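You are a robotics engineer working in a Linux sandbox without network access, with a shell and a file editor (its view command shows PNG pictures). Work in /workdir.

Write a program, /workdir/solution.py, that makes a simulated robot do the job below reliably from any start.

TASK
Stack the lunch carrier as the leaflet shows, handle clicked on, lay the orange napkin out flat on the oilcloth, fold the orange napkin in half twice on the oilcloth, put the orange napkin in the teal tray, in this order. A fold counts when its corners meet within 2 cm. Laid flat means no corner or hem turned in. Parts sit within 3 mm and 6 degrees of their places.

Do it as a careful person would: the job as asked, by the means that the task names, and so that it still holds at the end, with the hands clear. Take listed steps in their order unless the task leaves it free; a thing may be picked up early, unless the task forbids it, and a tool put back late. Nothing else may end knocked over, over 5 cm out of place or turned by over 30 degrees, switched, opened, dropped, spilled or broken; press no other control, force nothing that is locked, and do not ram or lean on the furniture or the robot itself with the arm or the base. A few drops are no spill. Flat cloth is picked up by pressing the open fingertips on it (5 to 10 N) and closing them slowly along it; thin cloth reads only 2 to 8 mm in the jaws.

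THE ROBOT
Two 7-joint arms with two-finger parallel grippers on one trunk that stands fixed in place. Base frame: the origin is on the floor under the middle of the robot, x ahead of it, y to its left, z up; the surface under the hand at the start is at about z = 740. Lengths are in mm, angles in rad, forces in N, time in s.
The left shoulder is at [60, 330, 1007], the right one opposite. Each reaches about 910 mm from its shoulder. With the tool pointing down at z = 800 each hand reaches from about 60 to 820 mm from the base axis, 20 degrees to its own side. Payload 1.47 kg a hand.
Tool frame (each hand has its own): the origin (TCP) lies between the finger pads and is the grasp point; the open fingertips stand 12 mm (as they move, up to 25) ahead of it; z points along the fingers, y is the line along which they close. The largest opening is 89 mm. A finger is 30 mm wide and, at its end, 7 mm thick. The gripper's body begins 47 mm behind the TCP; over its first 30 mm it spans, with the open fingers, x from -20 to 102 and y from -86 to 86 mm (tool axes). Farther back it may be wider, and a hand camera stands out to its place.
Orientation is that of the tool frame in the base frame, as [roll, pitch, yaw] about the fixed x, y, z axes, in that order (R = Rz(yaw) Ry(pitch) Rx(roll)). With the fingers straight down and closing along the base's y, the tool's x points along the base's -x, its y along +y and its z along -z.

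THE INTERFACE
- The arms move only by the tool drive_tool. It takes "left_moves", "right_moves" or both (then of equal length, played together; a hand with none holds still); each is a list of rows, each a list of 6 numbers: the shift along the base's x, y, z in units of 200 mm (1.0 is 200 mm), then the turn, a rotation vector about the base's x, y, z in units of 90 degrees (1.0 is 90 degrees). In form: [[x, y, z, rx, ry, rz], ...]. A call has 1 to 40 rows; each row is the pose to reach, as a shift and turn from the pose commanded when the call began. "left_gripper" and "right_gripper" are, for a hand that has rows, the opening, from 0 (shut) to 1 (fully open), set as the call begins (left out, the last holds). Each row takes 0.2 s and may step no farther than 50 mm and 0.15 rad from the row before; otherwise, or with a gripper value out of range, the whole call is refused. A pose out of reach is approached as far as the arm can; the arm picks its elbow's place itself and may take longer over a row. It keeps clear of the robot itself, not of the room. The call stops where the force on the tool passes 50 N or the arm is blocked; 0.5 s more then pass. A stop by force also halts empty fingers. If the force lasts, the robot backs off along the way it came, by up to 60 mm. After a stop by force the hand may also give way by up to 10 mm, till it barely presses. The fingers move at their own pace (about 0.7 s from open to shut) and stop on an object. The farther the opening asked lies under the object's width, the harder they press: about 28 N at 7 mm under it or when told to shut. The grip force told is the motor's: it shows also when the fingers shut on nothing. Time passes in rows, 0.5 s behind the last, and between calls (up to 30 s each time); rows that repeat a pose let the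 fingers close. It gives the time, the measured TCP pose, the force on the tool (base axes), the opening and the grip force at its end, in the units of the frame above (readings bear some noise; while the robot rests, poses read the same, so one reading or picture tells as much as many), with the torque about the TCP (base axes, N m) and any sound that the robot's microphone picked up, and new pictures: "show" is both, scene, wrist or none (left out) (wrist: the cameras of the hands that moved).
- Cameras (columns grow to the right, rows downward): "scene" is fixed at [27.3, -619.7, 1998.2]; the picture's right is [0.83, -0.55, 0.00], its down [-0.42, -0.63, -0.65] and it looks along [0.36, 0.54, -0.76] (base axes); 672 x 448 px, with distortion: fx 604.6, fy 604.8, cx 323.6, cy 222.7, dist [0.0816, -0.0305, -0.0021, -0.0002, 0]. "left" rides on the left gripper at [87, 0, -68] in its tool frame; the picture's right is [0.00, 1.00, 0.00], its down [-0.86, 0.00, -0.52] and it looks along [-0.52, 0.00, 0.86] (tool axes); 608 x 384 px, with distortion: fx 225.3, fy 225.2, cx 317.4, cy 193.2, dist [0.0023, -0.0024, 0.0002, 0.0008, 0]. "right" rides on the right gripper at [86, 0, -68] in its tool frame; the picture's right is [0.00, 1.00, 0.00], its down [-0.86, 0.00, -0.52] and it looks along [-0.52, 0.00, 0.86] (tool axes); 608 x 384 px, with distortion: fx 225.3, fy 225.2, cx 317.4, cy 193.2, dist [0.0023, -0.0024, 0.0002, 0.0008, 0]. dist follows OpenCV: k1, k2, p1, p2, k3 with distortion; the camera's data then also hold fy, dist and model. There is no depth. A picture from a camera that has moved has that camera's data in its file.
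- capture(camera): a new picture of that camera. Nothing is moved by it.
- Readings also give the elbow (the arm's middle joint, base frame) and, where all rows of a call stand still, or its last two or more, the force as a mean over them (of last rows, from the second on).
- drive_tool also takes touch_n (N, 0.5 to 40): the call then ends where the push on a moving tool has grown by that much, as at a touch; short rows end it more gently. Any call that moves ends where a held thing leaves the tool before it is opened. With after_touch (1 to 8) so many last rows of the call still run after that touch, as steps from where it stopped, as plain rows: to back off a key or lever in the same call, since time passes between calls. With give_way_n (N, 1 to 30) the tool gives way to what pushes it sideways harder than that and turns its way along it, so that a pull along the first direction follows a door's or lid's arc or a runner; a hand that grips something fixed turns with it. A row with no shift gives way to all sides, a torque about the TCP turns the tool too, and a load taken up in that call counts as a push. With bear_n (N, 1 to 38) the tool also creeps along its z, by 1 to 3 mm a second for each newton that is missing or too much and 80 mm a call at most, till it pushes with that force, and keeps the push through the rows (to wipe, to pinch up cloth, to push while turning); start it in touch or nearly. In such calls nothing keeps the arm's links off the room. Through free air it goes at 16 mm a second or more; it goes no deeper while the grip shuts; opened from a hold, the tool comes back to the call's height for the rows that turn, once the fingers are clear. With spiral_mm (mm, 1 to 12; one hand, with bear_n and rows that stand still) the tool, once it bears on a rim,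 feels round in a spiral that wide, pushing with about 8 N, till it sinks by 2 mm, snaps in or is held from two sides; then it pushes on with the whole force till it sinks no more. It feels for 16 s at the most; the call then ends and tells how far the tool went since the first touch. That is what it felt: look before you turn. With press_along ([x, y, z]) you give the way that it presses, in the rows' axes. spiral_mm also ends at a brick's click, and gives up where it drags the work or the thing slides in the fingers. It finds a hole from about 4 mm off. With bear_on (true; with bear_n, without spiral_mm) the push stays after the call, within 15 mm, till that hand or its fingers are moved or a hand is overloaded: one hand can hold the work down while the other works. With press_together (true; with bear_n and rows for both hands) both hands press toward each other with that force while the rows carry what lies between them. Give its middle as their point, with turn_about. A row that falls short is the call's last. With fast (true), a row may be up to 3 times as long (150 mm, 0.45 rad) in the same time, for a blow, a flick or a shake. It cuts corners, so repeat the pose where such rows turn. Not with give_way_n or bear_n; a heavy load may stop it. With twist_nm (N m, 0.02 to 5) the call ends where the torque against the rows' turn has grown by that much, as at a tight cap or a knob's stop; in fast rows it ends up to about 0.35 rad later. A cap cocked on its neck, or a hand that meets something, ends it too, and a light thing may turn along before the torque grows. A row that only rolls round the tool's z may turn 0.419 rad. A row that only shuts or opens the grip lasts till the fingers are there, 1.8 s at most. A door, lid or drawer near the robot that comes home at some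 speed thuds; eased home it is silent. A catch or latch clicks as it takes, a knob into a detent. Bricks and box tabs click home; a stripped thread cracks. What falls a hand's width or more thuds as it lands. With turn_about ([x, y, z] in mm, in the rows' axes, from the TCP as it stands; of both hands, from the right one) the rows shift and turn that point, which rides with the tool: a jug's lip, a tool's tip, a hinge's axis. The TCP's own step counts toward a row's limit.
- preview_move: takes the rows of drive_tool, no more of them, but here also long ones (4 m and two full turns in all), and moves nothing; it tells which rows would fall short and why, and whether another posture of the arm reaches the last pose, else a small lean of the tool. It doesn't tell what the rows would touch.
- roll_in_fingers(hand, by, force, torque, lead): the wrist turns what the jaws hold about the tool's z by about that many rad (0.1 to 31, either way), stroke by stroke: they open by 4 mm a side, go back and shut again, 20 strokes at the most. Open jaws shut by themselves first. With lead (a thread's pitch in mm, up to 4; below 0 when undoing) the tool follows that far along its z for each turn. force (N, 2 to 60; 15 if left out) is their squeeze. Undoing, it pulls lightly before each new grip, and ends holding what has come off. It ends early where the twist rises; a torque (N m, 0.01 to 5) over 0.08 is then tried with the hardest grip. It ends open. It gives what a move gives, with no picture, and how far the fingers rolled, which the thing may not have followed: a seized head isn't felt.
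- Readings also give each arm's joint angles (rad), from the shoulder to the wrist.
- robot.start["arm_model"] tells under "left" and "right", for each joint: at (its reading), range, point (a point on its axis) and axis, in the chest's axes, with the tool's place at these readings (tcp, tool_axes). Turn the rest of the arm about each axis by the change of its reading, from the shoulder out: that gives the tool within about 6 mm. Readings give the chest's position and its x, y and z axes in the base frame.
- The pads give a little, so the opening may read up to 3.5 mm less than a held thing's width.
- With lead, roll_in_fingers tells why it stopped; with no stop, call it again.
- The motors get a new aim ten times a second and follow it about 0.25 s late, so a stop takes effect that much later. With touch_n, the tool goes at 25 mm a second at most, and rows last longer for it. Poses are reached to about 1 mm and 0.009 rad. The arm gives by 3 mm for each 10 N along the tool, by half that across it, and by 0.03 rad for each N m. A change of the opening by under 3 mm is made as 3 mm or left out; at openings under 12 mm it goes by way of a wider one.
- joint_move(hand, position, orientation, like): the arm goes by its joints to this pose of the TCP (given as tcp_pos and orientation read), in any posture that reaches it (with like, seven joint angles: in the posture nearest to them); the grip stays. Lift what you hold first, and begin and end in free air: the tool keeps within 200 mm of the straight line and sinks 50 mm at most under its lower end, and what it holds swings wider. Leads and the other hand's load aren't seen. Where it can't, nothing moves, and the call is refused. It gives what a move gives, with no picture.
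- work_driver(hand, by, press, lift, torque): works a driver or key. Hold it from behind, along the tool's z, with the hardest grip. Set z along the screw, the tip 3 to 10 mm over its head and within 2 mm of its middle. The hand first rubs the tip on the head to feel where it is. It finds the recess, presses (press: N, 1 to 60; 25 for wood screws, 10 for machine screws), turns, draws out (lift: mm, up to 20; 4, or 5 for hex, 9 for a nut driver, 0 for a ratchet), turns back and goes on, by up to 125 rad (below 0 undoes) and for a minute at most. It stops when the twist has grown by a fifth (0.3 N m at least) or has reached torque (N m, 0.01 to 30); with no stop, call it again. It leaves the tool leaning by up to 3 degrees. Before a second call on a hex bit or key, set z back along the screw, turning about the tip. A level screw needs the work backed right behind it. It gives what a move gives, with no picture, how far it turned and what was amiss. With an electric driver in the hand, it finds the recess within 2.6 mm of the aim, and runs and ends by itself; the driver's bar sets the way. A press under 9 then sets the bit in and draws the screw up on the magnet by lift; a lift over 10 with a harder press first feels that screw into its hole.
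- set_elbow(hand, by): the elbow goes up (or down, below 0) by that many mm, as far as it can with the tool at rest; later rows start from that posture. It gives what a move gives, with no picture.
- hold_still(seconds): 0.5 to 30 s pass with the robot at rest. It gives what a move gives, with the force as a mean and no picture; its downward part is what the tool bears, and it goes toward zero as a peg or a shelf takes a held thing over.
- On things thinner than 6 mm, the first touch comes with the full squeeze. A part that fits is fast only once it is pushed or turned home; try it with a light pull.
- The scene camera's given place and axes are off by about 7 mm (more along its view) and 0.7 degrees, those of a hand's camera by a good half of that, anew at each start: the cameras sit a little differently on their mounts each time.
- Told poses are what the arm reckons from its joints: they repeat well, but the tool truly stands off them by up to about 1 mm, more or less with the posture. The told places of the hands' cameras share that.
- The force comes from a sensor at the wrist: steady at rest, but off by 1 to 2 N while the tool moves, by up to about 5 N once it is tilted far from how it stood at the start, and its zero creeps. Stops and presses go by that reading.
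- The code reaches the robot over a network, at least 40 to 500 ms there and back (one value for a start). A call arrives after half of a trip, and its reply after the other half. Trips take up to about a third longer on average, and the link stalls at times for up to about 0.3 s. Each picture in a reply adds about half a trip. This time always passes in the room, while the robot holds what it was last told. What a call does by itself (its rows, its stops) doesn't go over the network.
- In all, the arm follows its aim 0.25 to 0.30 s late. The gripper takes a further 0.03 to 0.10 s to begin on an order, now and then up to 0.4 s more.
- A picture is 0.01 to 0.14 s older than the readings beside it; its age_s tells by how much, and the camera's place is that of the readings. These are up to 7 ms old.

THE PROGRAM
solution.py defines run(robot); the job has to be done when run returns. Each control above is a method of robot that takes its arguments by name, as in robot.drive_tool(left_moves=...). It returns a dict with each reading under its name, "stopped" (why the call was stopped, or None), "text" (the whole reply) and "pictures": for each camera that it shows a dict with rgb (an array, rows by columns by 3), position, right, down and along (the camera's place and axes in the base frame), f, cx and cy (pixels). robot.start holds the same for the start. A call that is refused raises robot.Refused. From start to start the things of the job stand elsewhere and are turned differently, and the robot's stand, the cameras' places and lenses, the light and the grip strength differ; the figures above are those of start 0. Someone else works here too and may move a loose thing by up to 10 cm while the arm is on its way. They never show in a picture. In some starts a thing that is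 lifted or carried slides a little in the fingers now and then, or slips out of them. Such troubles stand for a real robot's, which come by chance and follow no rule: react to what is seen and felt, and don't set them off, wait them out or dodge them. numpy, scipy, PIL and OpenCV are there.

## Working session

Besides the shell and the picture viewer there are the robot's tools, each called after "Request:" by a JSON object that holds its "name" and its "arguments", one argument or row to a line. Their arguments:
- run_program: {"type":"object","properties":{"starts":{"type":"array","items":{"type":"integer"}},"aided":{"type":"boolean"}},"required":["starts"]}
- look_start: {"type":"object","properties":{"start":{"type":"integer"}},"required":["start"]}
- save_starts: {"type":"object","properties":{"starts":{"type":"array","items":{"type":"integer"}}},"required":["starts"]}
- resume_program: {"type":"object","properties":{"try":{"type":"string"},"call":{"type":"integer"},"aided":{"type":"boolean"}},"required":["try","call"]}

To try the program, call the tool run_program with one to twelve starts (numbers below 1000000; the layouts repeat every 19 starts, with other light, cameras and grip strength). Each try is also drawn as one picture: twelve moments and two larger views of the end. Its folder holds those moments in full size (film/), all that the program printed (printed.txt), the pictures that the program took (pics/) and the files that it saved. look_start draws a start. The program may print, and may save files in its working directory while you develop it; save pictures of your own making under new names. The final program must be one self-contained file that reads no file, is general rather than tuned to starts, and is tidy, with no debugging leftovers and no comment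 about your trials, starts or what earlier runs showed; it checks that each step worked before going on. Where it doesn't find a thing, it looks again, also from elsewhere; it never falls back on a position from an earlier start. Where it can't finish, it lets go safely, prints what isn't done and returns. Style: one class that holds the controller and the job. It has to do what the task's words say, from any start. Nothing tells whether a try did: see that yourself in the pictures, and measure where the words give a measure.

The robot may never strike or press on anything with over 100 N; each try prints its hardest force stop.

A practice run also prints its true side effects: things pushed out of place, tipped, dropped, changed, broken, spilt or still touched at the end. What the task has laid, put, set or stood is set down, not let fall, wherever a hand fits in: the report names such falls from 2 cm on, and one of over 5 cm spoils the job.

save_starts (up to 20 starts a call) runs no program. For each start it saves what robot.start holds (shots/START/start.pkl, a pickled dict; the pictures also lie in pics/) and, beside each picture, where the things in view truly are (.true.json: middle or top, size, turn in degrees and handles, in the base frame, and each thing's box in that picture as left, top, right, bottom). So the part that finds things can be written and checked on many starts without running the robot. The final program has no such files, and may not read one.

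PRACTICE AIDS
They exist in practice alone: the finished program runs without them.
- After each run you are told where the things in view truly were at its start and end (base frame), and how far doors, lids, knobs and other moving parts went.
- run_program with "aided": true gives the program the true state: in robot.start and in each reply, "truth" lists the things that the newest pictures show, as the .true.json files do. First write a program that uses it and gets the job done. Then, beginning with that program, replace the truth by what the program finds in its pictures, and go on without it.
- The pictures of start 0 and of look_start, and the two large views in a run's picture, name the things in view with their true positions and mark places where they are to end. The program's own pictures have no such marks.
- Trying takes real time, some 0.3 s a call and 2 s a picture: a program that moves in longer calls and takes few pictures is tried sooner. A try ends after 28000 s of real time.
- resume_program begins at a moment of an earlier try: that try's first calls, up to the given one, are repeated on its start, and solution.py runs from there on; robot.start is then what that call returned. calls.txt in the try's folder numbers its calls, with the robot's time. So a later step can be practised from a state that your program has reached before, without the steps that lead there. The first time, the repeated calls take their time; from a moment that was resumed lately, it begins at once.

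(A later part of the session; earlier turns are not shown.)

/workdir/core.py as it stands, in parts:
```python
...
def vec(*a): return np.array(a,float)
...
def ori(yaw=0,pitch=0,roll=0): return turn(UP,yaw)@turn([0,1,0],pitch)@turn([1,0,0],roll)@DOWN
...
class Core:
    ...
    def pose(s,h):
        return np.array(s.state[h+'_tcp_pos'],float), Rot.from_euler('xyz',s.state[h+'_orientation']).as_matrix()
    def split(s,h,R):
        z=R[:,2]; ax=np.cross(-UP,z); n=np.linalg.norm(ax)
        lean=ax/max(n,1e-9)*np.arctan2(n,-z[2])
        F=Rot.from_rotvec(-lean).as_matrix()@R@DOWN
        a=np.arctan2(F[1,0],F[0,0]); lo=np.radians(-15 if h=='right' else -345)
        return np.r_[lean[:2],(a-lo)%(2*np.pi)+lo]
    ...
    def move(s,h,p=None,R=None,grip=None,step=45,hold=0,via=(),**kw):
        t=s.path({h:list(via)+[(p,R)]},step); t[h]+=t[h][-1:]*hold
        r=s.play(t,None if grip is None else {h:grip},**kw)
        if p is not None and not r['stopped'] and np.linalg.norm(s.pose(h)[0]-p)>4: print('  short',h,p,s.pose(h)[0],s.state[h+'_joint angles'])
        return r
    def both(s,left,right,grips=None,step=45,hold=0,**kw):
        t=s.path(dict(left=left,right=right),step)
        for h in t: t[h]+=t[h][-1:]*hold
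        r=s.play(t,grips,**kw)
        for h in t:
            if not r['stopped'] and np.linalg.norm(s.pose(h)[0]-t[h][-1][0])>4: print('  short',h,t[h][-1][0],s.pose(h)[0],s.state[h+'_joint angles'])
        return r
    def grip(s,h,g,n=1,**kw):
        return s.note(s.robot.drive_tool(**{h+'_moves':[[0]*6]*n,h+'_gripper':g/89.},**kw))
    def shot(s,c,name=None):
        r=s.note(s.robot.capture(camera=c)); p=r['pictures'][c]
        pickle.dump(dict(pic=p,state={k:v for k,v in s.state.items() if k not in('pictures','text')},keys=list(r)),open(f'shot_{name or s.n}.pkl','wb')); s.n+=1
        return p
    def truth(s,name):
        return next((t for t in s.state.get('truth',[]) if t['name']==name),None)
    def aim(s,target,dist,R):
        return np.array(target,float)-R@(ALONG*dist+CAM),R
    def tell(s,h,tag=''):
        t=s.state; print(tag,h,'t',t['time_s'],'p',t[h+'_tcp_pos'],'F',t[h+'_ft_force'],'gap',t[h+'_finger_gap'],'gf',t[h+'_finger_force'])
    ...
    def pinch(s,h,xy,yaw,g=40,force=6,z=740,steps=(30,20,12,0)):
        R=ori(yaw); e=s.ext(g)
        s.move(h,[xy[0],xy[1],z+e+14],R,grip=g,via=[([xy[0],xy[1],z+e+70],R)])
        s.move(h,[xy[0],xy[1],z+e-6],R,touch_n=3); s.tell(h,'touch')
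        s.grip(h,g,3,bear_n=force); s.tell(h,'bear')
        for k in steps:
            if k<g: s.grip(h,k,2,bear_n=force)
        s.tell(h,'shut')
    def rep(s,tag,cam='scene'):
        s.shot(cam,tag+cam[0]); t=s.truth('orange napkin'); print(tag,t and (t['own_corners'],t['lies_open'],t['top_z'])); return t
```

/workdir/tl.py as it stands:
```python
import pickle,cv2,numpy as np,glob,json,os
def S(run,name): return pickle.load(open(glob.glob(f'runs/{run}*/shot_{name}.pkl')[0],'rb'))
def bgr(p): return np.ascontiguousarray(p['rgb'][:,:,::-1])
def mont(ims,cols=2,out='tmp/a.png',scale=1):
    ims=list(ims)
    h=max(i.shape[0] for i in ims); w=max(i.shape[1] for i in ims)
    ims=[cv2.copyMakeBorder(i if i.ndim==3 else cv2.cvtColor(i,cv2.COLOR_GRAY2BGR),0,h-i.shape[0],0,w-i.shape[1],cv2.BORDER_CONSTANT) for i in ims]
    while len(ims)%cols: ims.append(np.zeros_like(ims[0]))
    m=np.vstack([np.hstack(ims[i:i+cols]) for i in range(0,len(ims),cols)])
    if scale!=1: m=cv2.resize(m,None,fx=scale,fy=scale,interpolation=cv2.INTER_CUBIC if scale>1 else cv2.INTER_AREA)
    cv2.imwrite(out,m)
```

Request:
{"name": "run_program", "arguments": {
  "starts": [1,3,4,9],
  "aided": true
}}

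```text
start 1: the program ran to its end; ended at 46 s after 22 calls; force stops 0; side effects: none; picture: runs/005_start1/film.png
truly, at the start (base frame, mm): lunch carrier middle [545.0, 29.0, 835.0], turned -93.0 degrees; red lunch pot middle [378.0, 47.0, 767.0], turned -92.0 degrees; yellow lunch pot middle [700.0, 17.0, 767.0], turned -92.0 degrees; carrier lid middle [470.0, -132.0, 754.0], turned -90.0 degrees; lunch spoon middle [680.0, -181.0, 746.0], turned 93.0 degrees; carrier handle middle [658.0, -104.0, 755.0], turned -3.0 degrees; orange napkin middle [426.0, 572.0, 770.0], its own corners [[468.0, 579.0, 741.0], [479.0, 473.0, 741.0], [488.0, 542.0, 762.0], [380.0, 664.0, 742.0]], 16% lying open; oilcloth top [540.0, 320.0, 740.0], turned -90.0 degrees; lunch tray top [690.0, 640.0, 744.0], turned -90.0 degrees; white stave middle [568.0, -423.0, 814.0], turned -90.0 degrees; blue stave middle [568.0, -345.0, 814.0], turned -90.0 degrees; red stave middle [614.0, -423.0, 814.0], turned -90.0 degrees; white stave middle [614.0, -345.0, 814.0], turned -90.0 degrees; red stave middle [568.0, -267.0, 814.0], turned -90.0 degrees; blue stave middle [660.0, -423.0, 814.0], turned -90.0 degrees; tension hoop middle [444.0, -333.0, 748.0], turned -60.0 degrees
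truly, at the end (base frame, mm): lunch carrier middle [545.0, 29.0, 835.0], turned -93.0 degrees; red lunch pot middle [378.0, 47.0, 767.0], turned -92.0 degrees; yellow lunch pot middle [700.0, 17.0, 767.0], turned -92.0 degrees; carrier lid middle [470.0, -132.0, 754.0], turned -90.0 degrees; lunch spoon middle [680.0, -181.0, 746.0], turned 93.0 degrees; carrier handle middle [658.0, -104.0, 755.0], turned -3.0 degrees; orange napkin middle [551.0, 381.0, 752.0], its own corners [[465.0, 313.0, 753.0], [531.0, 485.0, 747.0], [451.0, 301.0, 742.0], [571.0, 350.0, 741.0]], 36% lying open; oilcloth top [540.0, 320.0, 740.0], turned -90.0 degrees; lunch tray top [690.0, 640.0, 744.0], turned -90.0 degrees; red stave middle [568.0, -267.0, 814.0], turned -90.0 degrees; blue stave middle [614.0, -267.0, 814.0], turned -90.0 degrees; blue stave middle [568.0, -345.0, 814.0], turned -90.0 degrees; white stave middle [660.0, -267.0, 814.0], turned -90.0 degrees; tension hoop middle [444.0, -333.0, 748.0], turned -60.0 degrees; teal tray middle [690.0, 640.0, 755.0], turned -90.0 degrees; white stave middle [614.0, -345.0, 814.0], turned -90.0 degrees
[[468.0, 579.0, 741.0], [479.0, 473.0, 741.0], [488.0, 542.0, 762.0], [380.0, 664.0, 742.0]]
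first ([[468.0, 579.0, 741.0], [479.0, 473.0, 741.0], [488.0, 542.0, 762.0], [380.0, 664.0, 742.0]], 0.16, 814.0)
  stop: stopped in row 1 (left hand): the force on the tool changed by as much as was asked; the commanded pose now lies on the row's line, as far along as the tool got
touch left t 8.7 p [469.4, 492.0, 765.3] F [0.1, -0.3, 1.2] gap 40.0 gf 0.4
bear left t 10.1 p [469.4, 492.1, 765.1] F [0.0, -1.0, 6.3] gap 40.0 gf 0.4
shut left t 20.5 p [470.4, 493.0, 765.8] F [-0.8, 0.0, 6.4] gap 2.0 gf 4.6
up left t 22.3 p [469.1, 491.9, 863.0] F [0.1, 0.0, -0.1] gap 2.0 gf 4.3
up left t 26.9 p [519.9, 320.6, 1180.5] F [0.0, -0.2, 0.2] gap 2.0 gf 4.0
hang ([[522.0, 294.0, 903.0], [528.0, 320.0, 1127.0], [494.0, 278.0, 906.0], [564.0, 384.0, 794.0]], 0.14, 1167.0)
laid left t 40.2 p [521.2, 490.1, 775.6] F [0.0, -1.0, 4.3] gap 2.0 gf 4.1
laid ([[465.0, 313.0, 753.0], [531.0, 485.0, 747.0], [451.0, 301.0, 742.0], [571.0, 350.0, 741.0]], 0.36, 784.0)

start 3: the program ran to its end; ended at 45 s after 22 calls; force stops 0; side effects: none; picture: runs/005_start3/film.png
truly, at the start (base frame, mm): lunch carrier middle [553.0, 26.0, 835.0], turned -94.0 degrees; red lunch pot middle [391.0, 54.0, 767.0], turned -91.0 degrees; yellow lunch pot middle [702.0, 20.0, 767.0], turned -90.0 degrees; carrier lid middle [470.0, -132.0, 754.0], turned -90.0 degrees; lunch spoon middle [637.0, -163.0, 746.0], turned 90.0 degrees; carrier handle middle [678.0, -116.0, 755.0], turned 4.0 degrees; orange napkin middle [420.0, 675.0, 764.0], its own corners [[457.0, 668.0, 740.0], [424.0, 562.0, 741.0], [458.0, 679.0, 787.0], [386.0, 810.0, 743.0]], 20% lying open; oilcloth top [540.0, 320.0, 740.0], turned -90.0 degrees; lunch tray top [690.0, 640.0, 744.0], turned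 -90.0 degrees; white stave middle [568.0, -423.0, 814.0], turned -90.0 degrees; blue stave middle [568.0, -345.0, 814.0], turned -90.0 degrees; red stave middle [614.0, -423.0, 814.0], turned -90.0 degrees; white stave middle [614.0, -345.0, 814.0], turned -90.0 degrees; red stave middle [568.0, -267.0, 814.0], turned -90.0 degrees; blue stave middle [660.0, -423.0, 814.0], turned -90.0 degrees; tension hoop middle [444.0, -333.0, 748.0], turned -60.0 degrees
truly, at the end (base frame, mm): lunch carrier middle [553.0, 26.0, 835.0], turned -94.0 degrees; red lunch pot middle [391.0, 54.0, 767.0], turned -91.0 degrees; yellow lunch pot middle [702.0, 20.0, 767.0], turned -90.0 degrees; carrier lid middle [470.0, -132.0, 754.0], turned -90.0 degrees; lunch spoon middle [637.0, -163.0, 746.0], turned 90.0 degrees; carrier handle middle [678.0, -116.0, 755.0], turned 4.0 degrees; orange napkin middle [550.0, 372.0, 752.0], its own corners [[510.0, 307.0, 744.0], [507.0, 507.0, 741.0], [440.0, 345.0, 741.0], [573.0, 319.0, 742.0]], 35% lying open; oilcloth top [540.0, 320.0, 740.0], turned -90.0 degrees; lunch tray top [690.0, 640.0, 744.0], turned -90.0 degrees; red stave middle [568.0, -267.0, 814.0], turned -90.0 degrees; blue stave middle [614.0, -267.0, 814.0], turned -90.0 degrees; blue stave middle [568.0, -345.0, 814.0], turned -90.0 degrees; white stave middle [660.0, -267.0, 814.0], turned -90.0 degrees; tension hoop middle [444.0, -333.0, 748.0], turned -60.0 degrees; teal tray middle [690.0, 640.0, 755.0], turned -90.0 degrees; white stave middle [614.0, -345.0, 814.0], turned -90.0 degrees
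[[457.0, 668.0, 740.0], [424.0, 562.0, 741.0], [458.0, 679.0, 787.0], [386.0, 810.0, 743.0]]
first ([[457.0, 668.0, 740.0], [424.0, 562.0, 741.0], [458.0, 679.0, 787.0], [386.0, 810.0, 743.0]], 0.2, 812.0)
  stop: stopped in row 1 (left hand): the force on the tool changed by as much as was asked; the commanded pose now lies on the row's line, as far along as the tool got
touch left t 6.8 p [423.0, 584.5, 766.4] F [-0.2, 0.1, 1.8] gap 39.6 gf 0.1
bear left t 8.0 p [424.8, 584.6, 765.8] F [0.0, -0.9, 5.2] gap 40.0 gf 0.6
shut left t 22.7 p [424.4, 585.4, 766.6] F [-0.3, 0.7, 5.5] gap 2.4 gf 3.1
up left t 24.2 p [423.2, 584.5, 863.9] F [0.3, -0.1, -0.3] gap 1.6 gf 28.1
up left t 28.7 p [519.5, 319.5, 1179.8] F [0.2, -0.2, -0.4] gap 1.6 gf 28.0
hang ([[507.0, 338.0, 895.0], [487.0, 334.0, 1135.0], [459.0, 297.0, 943.0], [562.0, 377.0, 807.0]], 0.15, 1176.0)
laid left t 40.7 p [520.3, 489.7, 774.8] F [0.3, -0.3, 0.5] gap 1.6 gf 27.7
laid ([[510.0, 307.0, 744.0], [507.0, 507.0, 741.0], [440.0, 345.0, 741.0], [573.0, 319.0, 742.0]], 0.35, 775.0)

start 4: the program ran to its end; ended at 39 s after 22 calls; force stops 0; side effects: none; picture: runs/005_start4/film.png
truly, at the start (base frame, mm): lunch carrier middle [547.0, 31.0, 835.0], turned -96.0 degrees; red lunch pot middle [376.0, 29.0, 767.0], turned -92.0 degrees; yellow lunch pot middle [702.0, 20.0, 767.0], turned -90.0 degrees; carrier lid middle [470.0, -132.0, 754.0], turned -90.0 degrees; lunch spoon middle [673.0, -181.0, 746.0], turned 102.0 degrees; carrier handle middle [659.0, -102.0, 755.0], turned 8.0 degrees; orange napkin middle [486.0, 619.0, 764.0], its own corners [[518.0, 609.0, 741.0], [483.0, 515.0, 741.0], [524.0, 585.0, 763.0], [422.0, 743.0, 743.0]], 20% lying open; oilcloth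 top [540.0, 320.0, 740.0], turned -90.0 degrees; lunch tray top [690.0, 640.0, 744.0], turned -90.0 degrees; white stave middle [568.0, -423.0, 814.0], turned -90.0 degrees; blue stave middle [568.0, -345.0, 814.0], turned -90.0 degrees; red stave middle [614.0, -423.0, 814.0], turned -90.0 degrees; white stave middle [614.0, -345.0, 814.0], turned -90.0 degrees; red stave middle [568.0, -267.0, 814.0], turned -90.0 degrees; blue stave middle [660.0, -423.0, 814.0], turned -90.0 degrees; tension hoop middle [444.0, -333.0, 748.0], turned -60.0 degrees
truly, at the end (base frame, mm): lunch carrier middle [547.0, 31.0, 835.0], turned -96.0 degrees; red lunch pot middle [376.0, 29.0, 767.0], turned -92.0 degrees; yellow lunch pot middle [702.0, 20.0, 767.0], turned -90.0 degrees; carrier lid middle [470.0, -132.0, 754.0], turned -90.0 degrees; lunch spoon middle [673.0, -181.0, 746.0], turned 102.0 degrees; carrier handle middle [659.0, -102.0, 755.0], turned 8.0 degrees; orange napkin middle [485.0, 618.0, 761.0], its own corners [[518.0, 610.0, 741.0], [475.0, 515.0, 741.0], [525.0, 587.0, 757.0], [422.0, 743.0, 743.0]], 20% lying open; oilcloth top [540.0, 320.0, 740.0], turned -90.0 degrees; lunch tray top [690.0, 640.0, 744.0], turned -90.0 degrees; red stave middle [568.0, -267.0, 814.0], turned -90.0 degrees; blue stave middle [614.0, -267.0, 814.0], turned -90.0 degrees; blue stave middle [568.0, -345.0, 814.0], turned -90.0 degrees; white stave middle [660.0, -267.0, 814.0], turned -90.0 degrees; tension hoop middle [444.0, -333.0, 748.0], turned -60.0 degrees; teal tray middle [690.0, 640.0, 755.0], turned -90.0 degrees; white stave middle [614.0, -345.0, 814.0], turned -90.0 degrees
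[[518.0, 609.0, 741.0], [483.0, 515.0, 741.0], [524.0, 585.0, 763.0], [422.0, 743.0, 743.0]]
first ([[518.0, 609.0, 741.0], [483.0, 515.0, 741.0], [524.0, 585.0, 763.0], [422.0, 743.0, 743.0]], 0.2, 816.0)
  stop: stopped in row 1 (left hand): the force on the tool changed by as much as was asked; the commanded pose now lies on the row's line, as far along as the tool got
touch left t 7.2 p [483.5, 536.5, 766.2] F [0.0, 0.0, 0.5] gap 40.0 gf 0.1
bear left t 8.6 p [484.4, 537.1, 765.2] F [-0.3, -1.6, 5.8] gap 40.5 gf 0.4
shut left t 14.4 p [483.9, 537.8, 765.8] F [-0.5, -0.5, 6.2] gap 0.0 gf 23.0
  stop: stopped in row 3 (left hand): the held thing left the tool; the commanded pose is now the measured one
up left t 16.1 p [483.1, 537.4, 855.7] F [0.3, -0.2, 0.0] gap 0.0 gf 23.0
up left t 20.5 p [520.1, 320.5, 1180.3] F [0.0, -0.2, -0.3] gap 0.0 gf 23.4
hang ([[518.0, 610.0, 741.0], [475.0, 515.0, 741.0], [525.0, 587.0, 757.0], [422.0, 743.0, 743.0]], 0.2, 806.0)
laid left t 33.4 p [520.2, 490.4, 775.5] F [0.2, -0.3, -0.6] gap 0.0 gf 22.4
laid ([[518.0, 610.0, 741.0], [475.0, 515.0, 741.0], [525.0, 587.0, 757.0], [422.0, 743.0, 743.0]], 0.2, 806.0)

start 9: the program ran to its end; ended at 44 s after 22 calls; force stops 0; side effects: none; picture: runs/005_start9/film.png
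truly, at the start (base frame, mm): lunch carrier middle [548.0, 49.0, 835.0], turned -85.0 degrees; red lunch pot middle [372.0, 70.0, 767.0], turned -89.0 degrees; yellow lunch pot middle [702.0, 20.0, 767.0], turned -90.0 degrees; carrier lid middle [461.0, -113.0, 754.0], turned -85.0 degrees; lunch spoon middle [637.0, -163.0, 746.0], turned 90.0 degrees; carrier handle middle [638.0, -110.0, 749.0], turned 2.0 degrees; orange napkin middle [473.0, 607.0, 763.0], its own corners [[509.0, 612.0, 741.0], [501.0, 501.0, 741.0], [527.0, 526.0, 750.0], [441.0, 727.0, 741.0]], 20% lying open; oilcloth top [540.0, 320.0, 740.0], turned -90.0 degrees; lunch tray top [690.0, 640.0, 744.0], turned -90.0 degrees; white stave middle [568.0, -423.0, 814.0], turned -90.0 degrees; red stave middle [614.0, -423.0, 814.0], turned -90.0 degrees; blue stave middle [660.0, -423.0, 814.0], turned -90.0 degrees; blue stave middle [568.0, -345.0, 814.0], turned -90.0 degrees; white stave middle [614.0, -345.0, 814.0], turned -90.0 degrees; red stave middle [660.0, -345.0, 814.0], turned -90.0 degrees; red stave middle [568.0, -267.0, 814.0], turned -90.0 degrees
truly, at the end (base frame, mm): lunch carrier middle [548.0, 49.0, 835.0], turned -85.0 degrees; red lunch pot middle [372.0, 70.0, 767.0], turned -89.0 degrees; yellow lunch pot middle [702.0, 20.0, 767.0], turned -90.0 degrees; carrier lid middle [461.0, -113.0, 754.0], turned -85.0 degrees; lunch spoon middle [637.0, -163.0, 746.0], turned 90.0 degrees; carrier handle middle [638.0, -110.0, 749.0], turned 2.0 degrees; orange napkin middle [560.0, 369.0, 754.0], its own corners [[510.0, 346.0, 740.0], [477.0, 305.0, 750.0], [488.0, 530.0, 745.0], [521.0, 277.0, 741.0]], 33% lying open; oilcloth top [540.0, 320.0, 740.0], turned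 -90.0 degrees; lunch tray top [690.0, 640.0, 744.0], turned -90.0 degrees; red stave middle [568.0, -267.0, 814.0], turned -90.0 degrees; blue stave middle [614.0, -267.0, 814.0], turned -90.0 degrees; blue stave middle [568.0, -345.0, 814.0], turned -90.0 degrees; white stave middle [660.0, -267.0, 814.0], turned -90.0 degrees; tension hoop middle [444.0, -334.0, 748.0], turned -60.0 degrees; teal tray middle [690.0, 640.0, 755.0], turned -90.0 degrees; white stave middle [614.0, -345.0, 814.0], turned -90.0 degrees
[[509.0, 612.0, 741.0], [501.0, 501.0, 741.0], [527.0, 526.0, 750.0], [441.0, 727.0, 741.0]]
first ([[509.0, 612.0, 741.0], [501.0, 501.0, 741.0], [527.0, 526.0, 750.0], [441.0, 727.0, 741.0]], 0.2, 808.0)
  stop: stopped in row 1 (left hand): the force on the tool changed by as much as was asked; the commanded pose now lies on the row's line, as far along as the tool got
touch left t 7.9 p [495.5, 522.2, 766.4] F [0.4, 0.1, 1.4] gap 40.2 gf 0.3
bear left t 9.2 p [496.0, 522.2, 765.9] F [0.1, 0.0, 5.1] gap 40.2 gf 1.1
shut left t 19.4 p [497.0, 522.8, 766.6] F [1.2, 0.1, 5.2] gap 2.1 gf 1.7
  short left [497.  522.8 866.6] [494.4 521.4 863. ] [-0.71, 0.161, 0.302, 2.173, -0.065, 0.817, 1.457]
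up left t 21.0 p [494.4, 521.4, 863.0] F [0.1, 0.1, -0.3] gap 2.1 gf 1.4
up left t 25.4 p [520.8, 320.7, 1180.3] F [0.0, 0.0, -0.3] gap 2.1 gf 2.0
hang ([[522.0, 351.0, 760.0], [500.0, 286.0, 923.0], [507.0, 306.0, 1154.0], [505.0, 353.0, 862.0]], 0.11, 1169.0)
laid left t 38.4 p [520.2, 490.5, 774.7] F [0.4, -0.1, 0.1] gap 1.8 gf 27.7
laid ([[510.0, 346.0, 740.0], [477.0, 305.0, 750.0], [488.0, 530.0, 745.0], [521.0, 277.0, 741.0]], 0.33, 793.0)
```

```bash
cd /workdir; ls runs; python3 -c "
from tl import *
mont([bgr(S(r,n)['pic']) for r in ('005','006','007','008') for n in 'firstl up hangr laidl'.split()],4,scale=0.65)"
```

```text
002_start1
003_start1
004_start1
005_start1
005_start3
005_start4
005_start9Traceback (most recent call last):
  File "<string>", line 3, in <module>
    mont([bgr(S(r,n)['pic']) for r in ('005','006','007','008') for n in 'firstl up hangr laidl'.split()],4,scale=0.65)
              ~^^^^^
  File "/workdir/tl.py", line 2, in S
    def S(run,name): return pickle.load(open(glob.glob(f'runs/{run}*/shot_{name}.pkl')[0],'rb'))
                                             ~~~~~~~~~~~~~~~~~~~~~~~~~~~~~~~~~~~~~~~~~^^^
IndexError: list index out of range
```

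View /workdir/tmp/a.png

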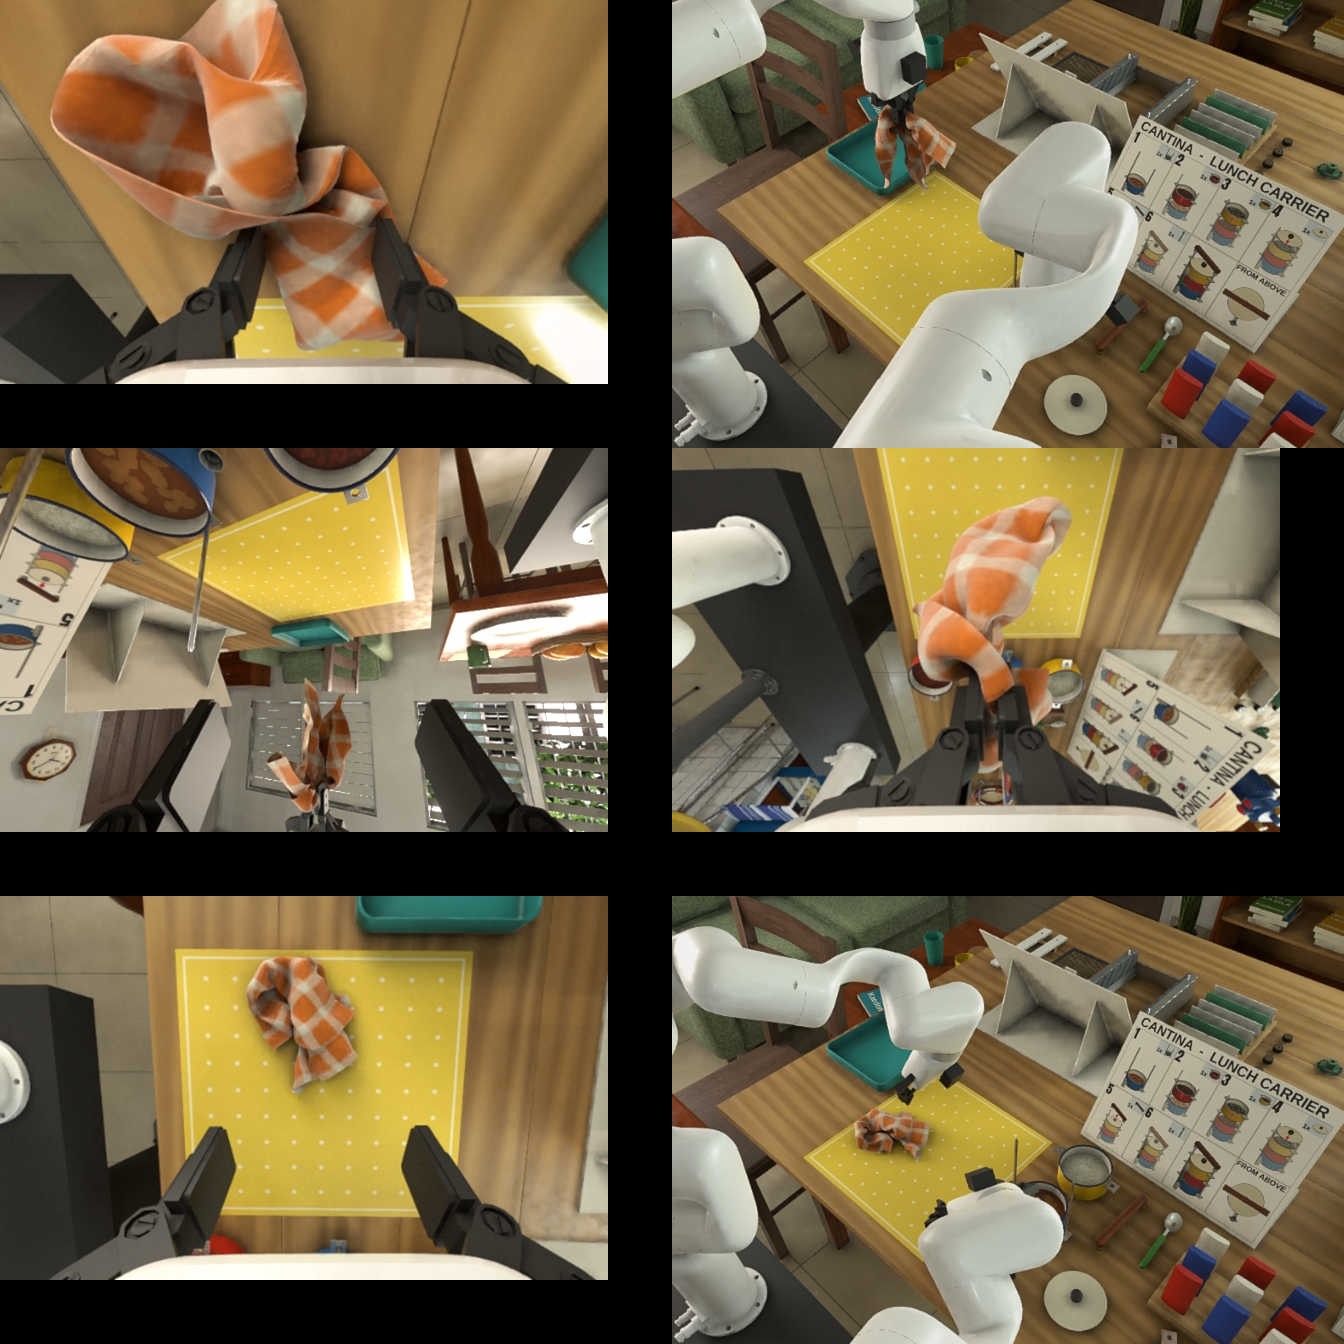

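```bash
cd /workdir; sed -i "s|runs/{run}\*/shot_|runs/{run}{\"\" if \"_\" in run else \"*\"}/shot_|" tl.py; python3 -c "
from tl import *
mont([bgr(S('005_start%d'%r,n)['pic']) for r in (1,3,4,9) for n in 'up hangr laidl'.split()],3,scale=0.75)"
```

```text
(no output)
```

View /workdir/tmp/a.png

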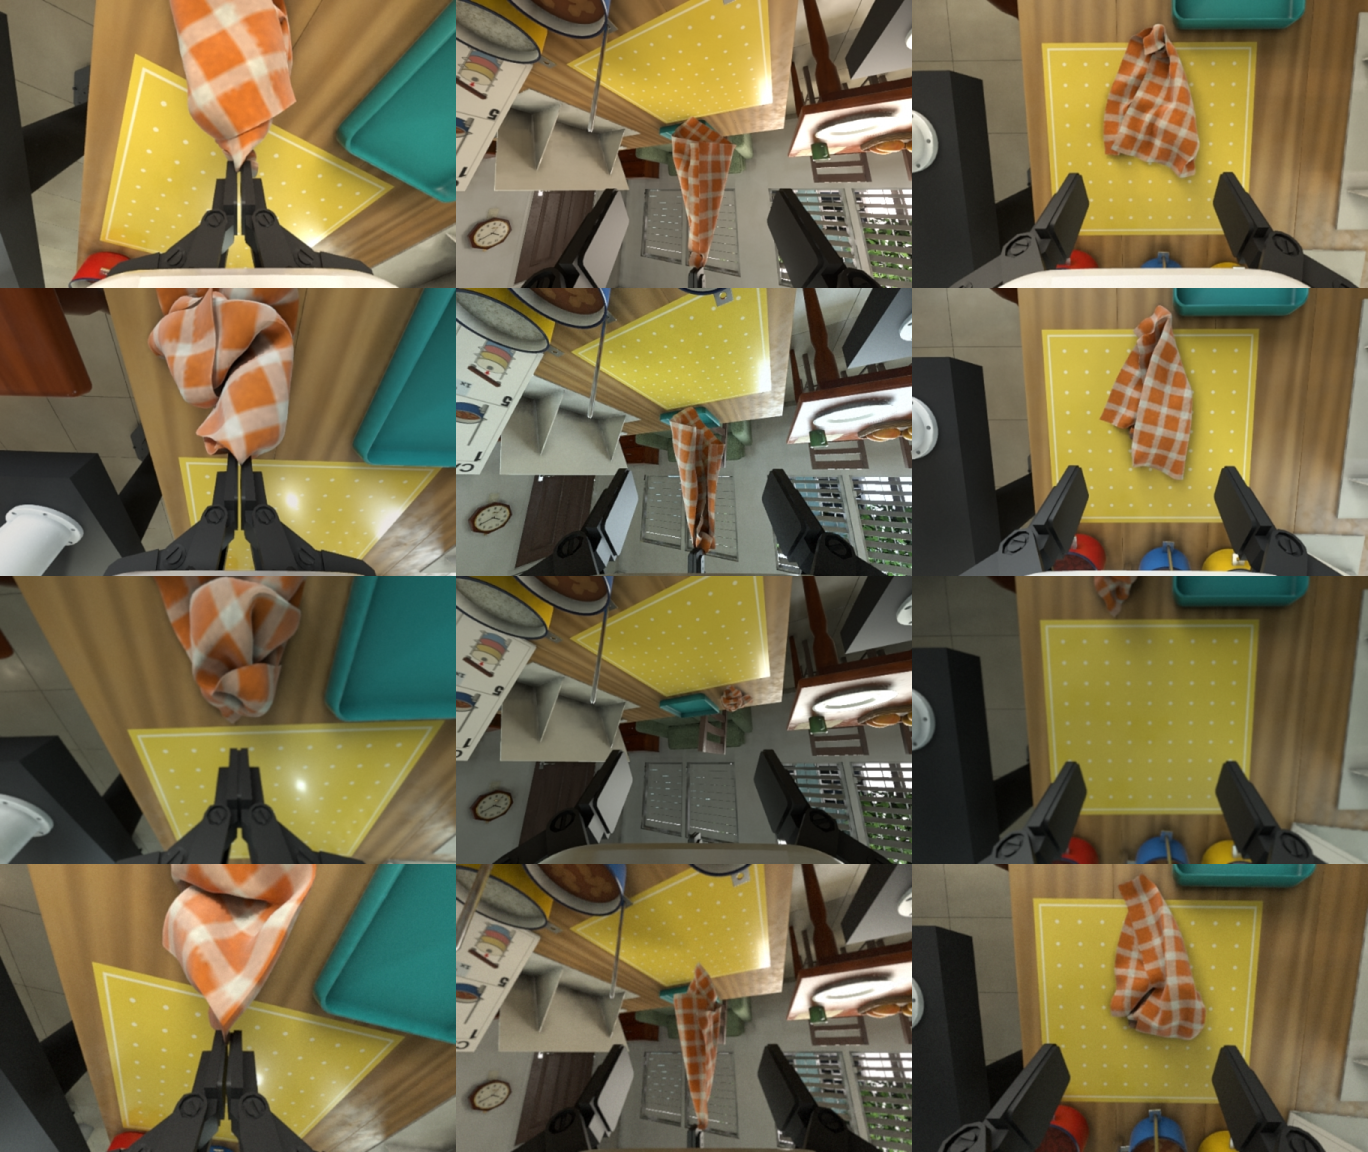

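```bash
cd /workdir; cat > exp.py <<'EOF'
def run(robot):
    b=Core(robot); L,R='left','right'
    nap=b.truth('orange napkin'); o=vec(*b.truth('oilcloth')['top'])
    c=vec(*nap['centre']); C=np.array(nap['own_corners'])
    k=min([i for i in range(4) if C[i,2]<748],key=lambda i:C[i,1])
    S=vec(420,o[1]-60,0)
    b.both([(c+[0,0,150],ori(-90))],[((330,-100,1100),ori(200,30))])
    b.pinch(L,(C[k,:2]+c[:2])/2,-90,g=50,steps=(25,0))
    p=b.pose(L)[0]
    b.move(L,S+[0,0,1250],ori(-120,40),hold=5,via=[(p+[0,0,350],None)]); b.tell(L,'up')
    def take(h,az,tag):
        Rh=ori(az+180,75); z=Rh[:,2]; other=L if h==R else R
        b.move(h,S+[0,0,900]-z*170,Rh,grip=89,via=[(S+[0,0,1000]-z*250,Rh)])
        t=b.rep(tag,h) or b.rep(tag); C=np.array(t['own_corners']); tip=C[np.argmin(C[:,2])]
        b.move(other,b.pose(other)[0]+[0,0,880-tip[2]],hold=8,step=30)
        t=b.rep(tag+'2',h) or b.rep(tag); C=np.array(t['own_corners']); tip=C[np.argmin(C[:,2])]
        g=tip+[0,0,18]-z*6
        b.move(h,g,Rh,via=[(g-z*90,Rh)],step=30); b.shot(h,tag+'in')
        b.grip(h,0,2); b.tell(h,'took'); b.shot(h,tag+'shut')
    take(R,60,'a')
    b.both([(S+[0,260,1100],ori(-90))],[(S+[0,-30,1100],ori(270,0))],step=30)
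    b.grip(L,89,3)
    b.both([(S+[0,330,1100],ori(-180))],[(S+[0,0,1280],ori(240,50))],step=30)
    take(L,-90,'b')
    y=o[1]
    b.both([((560,y+170,1050),ori(-270,0))],[((560,y-170,1050),ori(255,20))],step=25)
    for w in (180,185,190,195,200):
        b.both([((560,y+w,1050),None)],[((560,y-w,1050),None)],hold=2); b.tell(L,w)
        if b.state['left_ft_force'][1]<-1.5: break
    b.rep('tri')
    b.both([((600,y+w,975),None),((500,y+w,900),None),((380,y+w,772),ori(-270,0))],[((600,y-w,975),ori(255,25)),((500,y-w,900),None),((380,y-w,772),ori(270,0))],step=20)
    b.grip(L,40,3)
    b.move(L,*b.aim(o+[-40,0,0],300,ori(-180,25)),via=[(b.pose(L)[0]+[0,20,120],None)],grip=89)
    b.rep('laid',L)
EOF
cat core.py exp.py > solution.py
```

```text
(no output)
```

Request:
{"name": "run_program", "arguments": {
  "starts": [1,7],
  "aided": true
}}

```text
start 1: the program ran to its end; ended at 84 s after 38 calls; force stops 0; side effects: lunch napkin is still touched; picture: runs/006_start1/film.png
truly, at the start (base frame, mm): lunch carrier middle [545.0, 29.0, 835.0], turned -93.0 degrees; red lunch pot middle [378.0, 47.0, 767.0], turned -92.0 degrees; yellow lunch pot middle [700.0, 17.0, 767.0], turned -92.0 degrees; carrier lid middle [470.0, -132.0, 754.0], turned -90.0 degrees; lunch spoon middle [680.0, -181.0, 746.0], turned 93.0 degrees; carrier handle middle [658.0, -104.0, 755.0], turned -3.0 degrees; orange napkin middle [426.0, 572.0, 770.0], its own corners [[468.0, 579.0, 741.0], [479.0, 473.0, 741.0], [488.0, 542.0, 762.0], [380.0, 664.0, 742.0]], 16% lying open; oilcloth top [540.0, 320.0, 740.0], turned -90.0 degrees; lunch tray top [690.0, 640.0, 744.0], turned -90.0 degrees; white stave middle [568.0, -423.0, 814.0], turned -90.0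 degrees; blue stave middle [568.0, -345.0, 814.0], turned -90.0 degrees; red stave middle [614.0, -423.0, 814.0], turned -90.0 degrees; white stave middle [614.0, -345.0, 814.0], turned -90.0 degrees; red stave middle [568.0, -267.0, 814.0], turned -90.0 degrees; blue stave middle [660.0, -423.0, 814.0], turned -90.0 degrees; tension hoop middle [444.0, -333.0, 748.0], turned -60.0 degrees
truly, at the end (base frame, mm): lunch carrier middle [545.0, 29.0, 835.0], turned -93.0 degrees; red lunch pot middle [369.0, 48.0, 767.0], turned -77.0 degrees; yellow lunch pot middle [700.0, 17.0, 767.0], turned -92.0 degrees; carrier lid middle [470.0, -132.0, 754.0], turned -90.0 degrees; lunch spoon middle [680.0, -181.0, 746.0], turned 93.0 degrees; carrier handle middle [658.0, -104.0, 755.0], turned -3.0 degrees; orange napkin middle [422.0, 320.0, 748.0], its own corners [[512.0, 316.0, 741.0], [385.0, 535.0, 742.0], [501.0, 329.0, 741.0], [380.0, 115.0, 760.0]], 57% lying open; oilcloth top [540.0, 320.0, 740.0], turned -90.0 degrees; lunch tray top [690.0, 640.0, 744.0], turned -90.0 degrees; teal tray middle [690.0, 640.0, 755.0], turned -90.0 degrees; red stave middle [568.0, -267.0, 814.0], turned -90.0 degrees
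  stop: stopped in row 1 (left hand): the force on the tool changed by as much as was asked; the commanded pose now lies on the row's line, as far along as the tool got
touch left t 11.1 p [452.5, 522.4, 766.5] F [-0.1, -0.1, 2.0] gap 50.0 gf 0.4
bear left t 12.5 p [452.6, 522.8, 765.9] F [-0.4, -1.2, 6.4] gap 50.4 gf 1.4
shut left t 16.5 p [453.3, 522.9, 769.3] F [0.1, -0.4, 6.0] gap 10.4 gf 26.5
up left t 21.9 p [418.9, 259.8, 1247.1] F [0.3, 0.0, 0.0] gap 4.4 gf 27.8
a ([[448.0, 306.0, 1141.0], [444.0, 248.0, 1183.0], [424.0, 267.0, 1248.0], [406.0, 377.0, 1034.0]], 0.11, 1270.0)
a2 ([[449.0, 306.0, 987.0], [444.0, 248.0, 1029.0], [425.0, 267.0, 1094.0], [407.0, 376.0, 880.0]], 0.11, 1116.0)
took right t 35.5 p [403.7, 371.0, 899.9] F [0.5, -0.1, 0.0] gap 10.8 gf 27.5
  short left [ 420.  520. 1100.] [ 421.4  497.2 1098.9] [-1.051, -0.346, 0.511, 1.969, 0.155, 1.445, 0.962]
  short right [ 420.  230. 1100.] [ 414.8  247.  1082.9] [0.918, 0.911, 0.436, 0.398, -0.347, 1.73, -0.436]
  short left [ 420.  590. 1100.] [ 419.3  595.6 1101.6] [-0.909, -0.113, 0.25, 1.778, 0.033, 1.464, -0.675]
b ([[428.0, 266.0, 997.0], [469.0, 334.0, 877.0], [437.0, 249.0, 1020.0], [423.0, 265.0, 1267.0]], 0.16, 1295.0)
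b2 ([[428.0, 266.0, 1000.0], [468.0, 334.0, 880.0], [436.0, 249.0, 1023.0], [423.0, 265.0, 1270.0]], 0.16, 1298.0)
took left t 59.6 p [468.0, 340.0, 898.6] F [0.3, -0.2, 0.6] gap 1.6 gf 27.8
180 left t 66.2 p [560.2, 500.5, 1051.1] F [0.2, -0.3, 0.4] gap 1.6 gf 28.2
185 left t 67.6 p [560.6, 505.1, 1049.7] F [0.4, -0.3, 0.6] gap 1.6 gf 28.1
190 left t 69.0 p [560.0, 510.1, 1050.0] F [0.2, -0.4, 0.6] gap 1.6 gf 27.6
195 left t 70.4 p [560.3, 514.6, 1049.7] F [0.4, -0.2, 0.6] gap 1.6 gf 27.3
200 left t 71.8 p [559.7, 520.2, 1050.1] F [0.3, -0.5, 0.2] gap 1.6 gf 28.1
tri ([[550.0, 324.0, 804.0], [560.0, 528.0, 1020.0], [522.0, 334.0, 854.0], [559.0, 118.0, 1036.0]], 0.25, 1054.0)
laid ([[512.0, 316.0, 741.0], [385.0, 535.0, 742.0], [501.0, 329.0, 741.0], [380.0, 115.0, 760.0]], 0.57, 772.0)

start 7: the program ran to its end; ended at 78 s after 38 calls; force stops 1, the hardest at 70 N; side effects: cantina beans is still touched; lunch napkin is still touched; picture: runs/006_start7/film.png
truly, at the start (base frame, mm): lunch carrier middle [548.0, -80.0, 835.0], turned -90.0 degrees; red lunch pot middle [391.0, -10.0, 767.0], turned 99.0 degrees; yellow lunch pot middle [702.0, -80.0, 767.0], turned -90.0 degrees; carrier lid middle [469.0, -231.0, 754.0], turned -90.0 degrees; lunch spoon middle [638.0, -263.0, 746.0], turned 90.0 degrees; carrier handle middle [668.0, -197.0, 755.0], turned -8.0 degrees; orange napkin middle [466.0, 505.0, 767.0], its own corners [[504.0, 518.0, 740.0], [508.0, 402.0, 741.0], [527.0, 498.0, 767.0], [362.0, 567.0, 742.0]], 19% lying open; oilcloth top [540.0, 220.0, 740.0], turned -90.0 degrees; lunch tray top [690.0, 540.0, 744.0], turned -90.0 degrees; blue stave middle [568.0, -445.0, 814.0], turned -90.0 degrees; white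 stave middle [568.0, -523.0, 814.0], turned -90.0 degrees; red stave middle [568.0, -367.0, 814.0], turned -90.0 degrees; white stave middle [614.0, -445.0, 814.0], turned -90.0 degrees; red stave middle [614.0, -523.0, 814.0], turned -90.0 degrees; tension hoop middle [444.0, -433.0, 748.0], turned -60.0 degrees; blue stave middle [614.0, -367.0, 814.0], turned -90.0 degrees
truly, at the end (base frame, mm): lunch carrier middle [548.0, -80.0, 835.0], turned -90.0 degrees; red lunch pot middle [383.0, -10.0, 767.0], turned 100.0 degrees; yellow lunch pot middle [702.0, -80.0, 767.0], turned -90.0 degrees; carrier lid middle [469.0, -231.0, 754.0], turned -90.0 degrees; lunch spoon middle [638.0, -263.0, 746.0], turned 90.0 degrees; carrier handle middle [668.0, -197.0, 755.0], turned -8.0 degrees; orange napkin middle [455.0, 209.0, 751.0], its own corners [[613.0, 200.0, 741.0], [394.0, 421.0, 747.0], [562.0, 196.0, 741.0], [418.0, 13.0, 804.0]], 49% lying open; oilcloth top [540.0, 220.0, 740.0], turned -90.0 degrees; lunch tray top [690.0, 540.0, 744.0], turned -90.0 degrees; teal tray middle [690.0, 540.0, 755.0], turned -90.0 degrees; blue stave middle [614.0, -367.0, 814.0], turned -90.0 degrees
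  stop: stopped in row 1 (left hand): the force on the tool changed by as much as was asked; the commanded pose now lies on the row's line, as far along as the tool got
touch left t 10.4 p [487.5, 453.7, 770.4] F [0.2, -0.4, 0.2] gap 49.9 gf 0.3
bear left t 11.9 p [488.3, 454.2, 768.0] F [-0.4, -1.2, 6.1] gap 50.5 gf 0.7
shut left t 15.6 p [489.1, 454.2, 770.4] F [1.2, 0.2, 5.3] gap 2.8 gf 27.9
  short left [ 420.  160. 1250.] [ 418.4  159.5 1246.1] [-0.89, -0.695, 1.068, 1.553, -0.042, 1.682, 1.187]
up left t 20.9 p [418.4, 159.5, 1246.1] F [0.6, 0.1, 0.1] gap 2.8 gf 27.9
a ([[389.0, 182.0, 1158.0], [416.0, 141.0, 1186.0], [446.0, 157.0, 1247.0], [427.0, 232.0, 1031.0]], 0.1, 1269.0)
a2 ([[387.0, 181.0, 1007.0], [415.0, 141.0, 1035.0], [445.0, 156.0, 1096.0], [425.0, 233.0, 880.0]], 0.1, 1118.0)
took right t 33.8 p [421.6, 228.3, 898.9] F [-0.3, -0.3, -0.1] gap 1.6 gf 28.2
  short left [ 420.  420. 1100.] [ 421.1  413.5 1099.3] [-0.883, -0.419, 0.508, 2.009, 0.204, 1.511, 1.138]
  short right [ 420.  130. 1100.] [ 415.7  136.6 1101.9] [1.463, 0.564, -0.913, 1.07, 0.45, 1.677, -0.892]
  short left [ 420.  490. 1100.] [ 418.4  495.4 1100.3] [-0.66, -0.283, 0.187, 1.946, 0.056, 1.473, -0.483]
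b ([[483.0, 216.0, 1003.0], [373.0, 145.0, 899.0], [501.0, 195.0, 1049.0], [422.0, 161.0, 1261.0]], 0.13, 1295.0)
b2 ([[483.0, 216.0, 984.0], [375.0, 143.0, 880.0], [502.0, 197.0, 1030.0], [422.0, 162.0, 1242.0]], 0.13, 1276.0)
took left t 56.8 p [374.3, 148.4, 899.3] F [-0.4, -0.6, 0.1] gap 1.2 gf 27.6
180 left t 61.8 p [560.2, 399.2, 1049.5] F [0.2, -0.5, -0.2] gap 1.2 gf 27.9
185 left t 63.0 p [560.0, 404.7, 1050.4] F [0.2, -0.5, -0.1] gap 1.2 gf 27.5
190 left t 64.3 p [559.7, 410.4, 1049.3] F [-0.1, -0.2, -0.2] gap 1.2 gf 27.4
195 left t 65.5 p [559.9, 414.6, 1050.3] F [0.3, -0.5, -0.2] gap 1.2 gf 27.8
200 left t 66.8 p [560.6, 420.7, 1050.6] F [0.6, -0.3, -0.2] gap 1.2 gf 28.2
tri ([[556.0, 205.0, 795.0], [551.0, 414.0, 1008.0], [595.0, 207.0, 848.0], [558.0, 14.0, 1033.0]], 0.22, 1057.0)
  stop: stopped in row 21 (right hand): the force on the tool passed its limit at 70 N (the readings are from after the stop); the commanded pose is now the measured one
laid ([[613.0, 200.0, 741.0], [394.0, 421.0, 747.0], [562.0, 196.0, 741.0], [418.0, 13.0, 804.0]], 0.49, 821.0)
```

```bash
cd /workdir; python3 -c "
from tl import *
mont([bgr(S('006_start%d'%r,n)['pic']) for r in (1,7) for n in 'a2r ain b2l bin tris laidl'.split()],3,scale=0.65)"
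```

```text
(no output)
```

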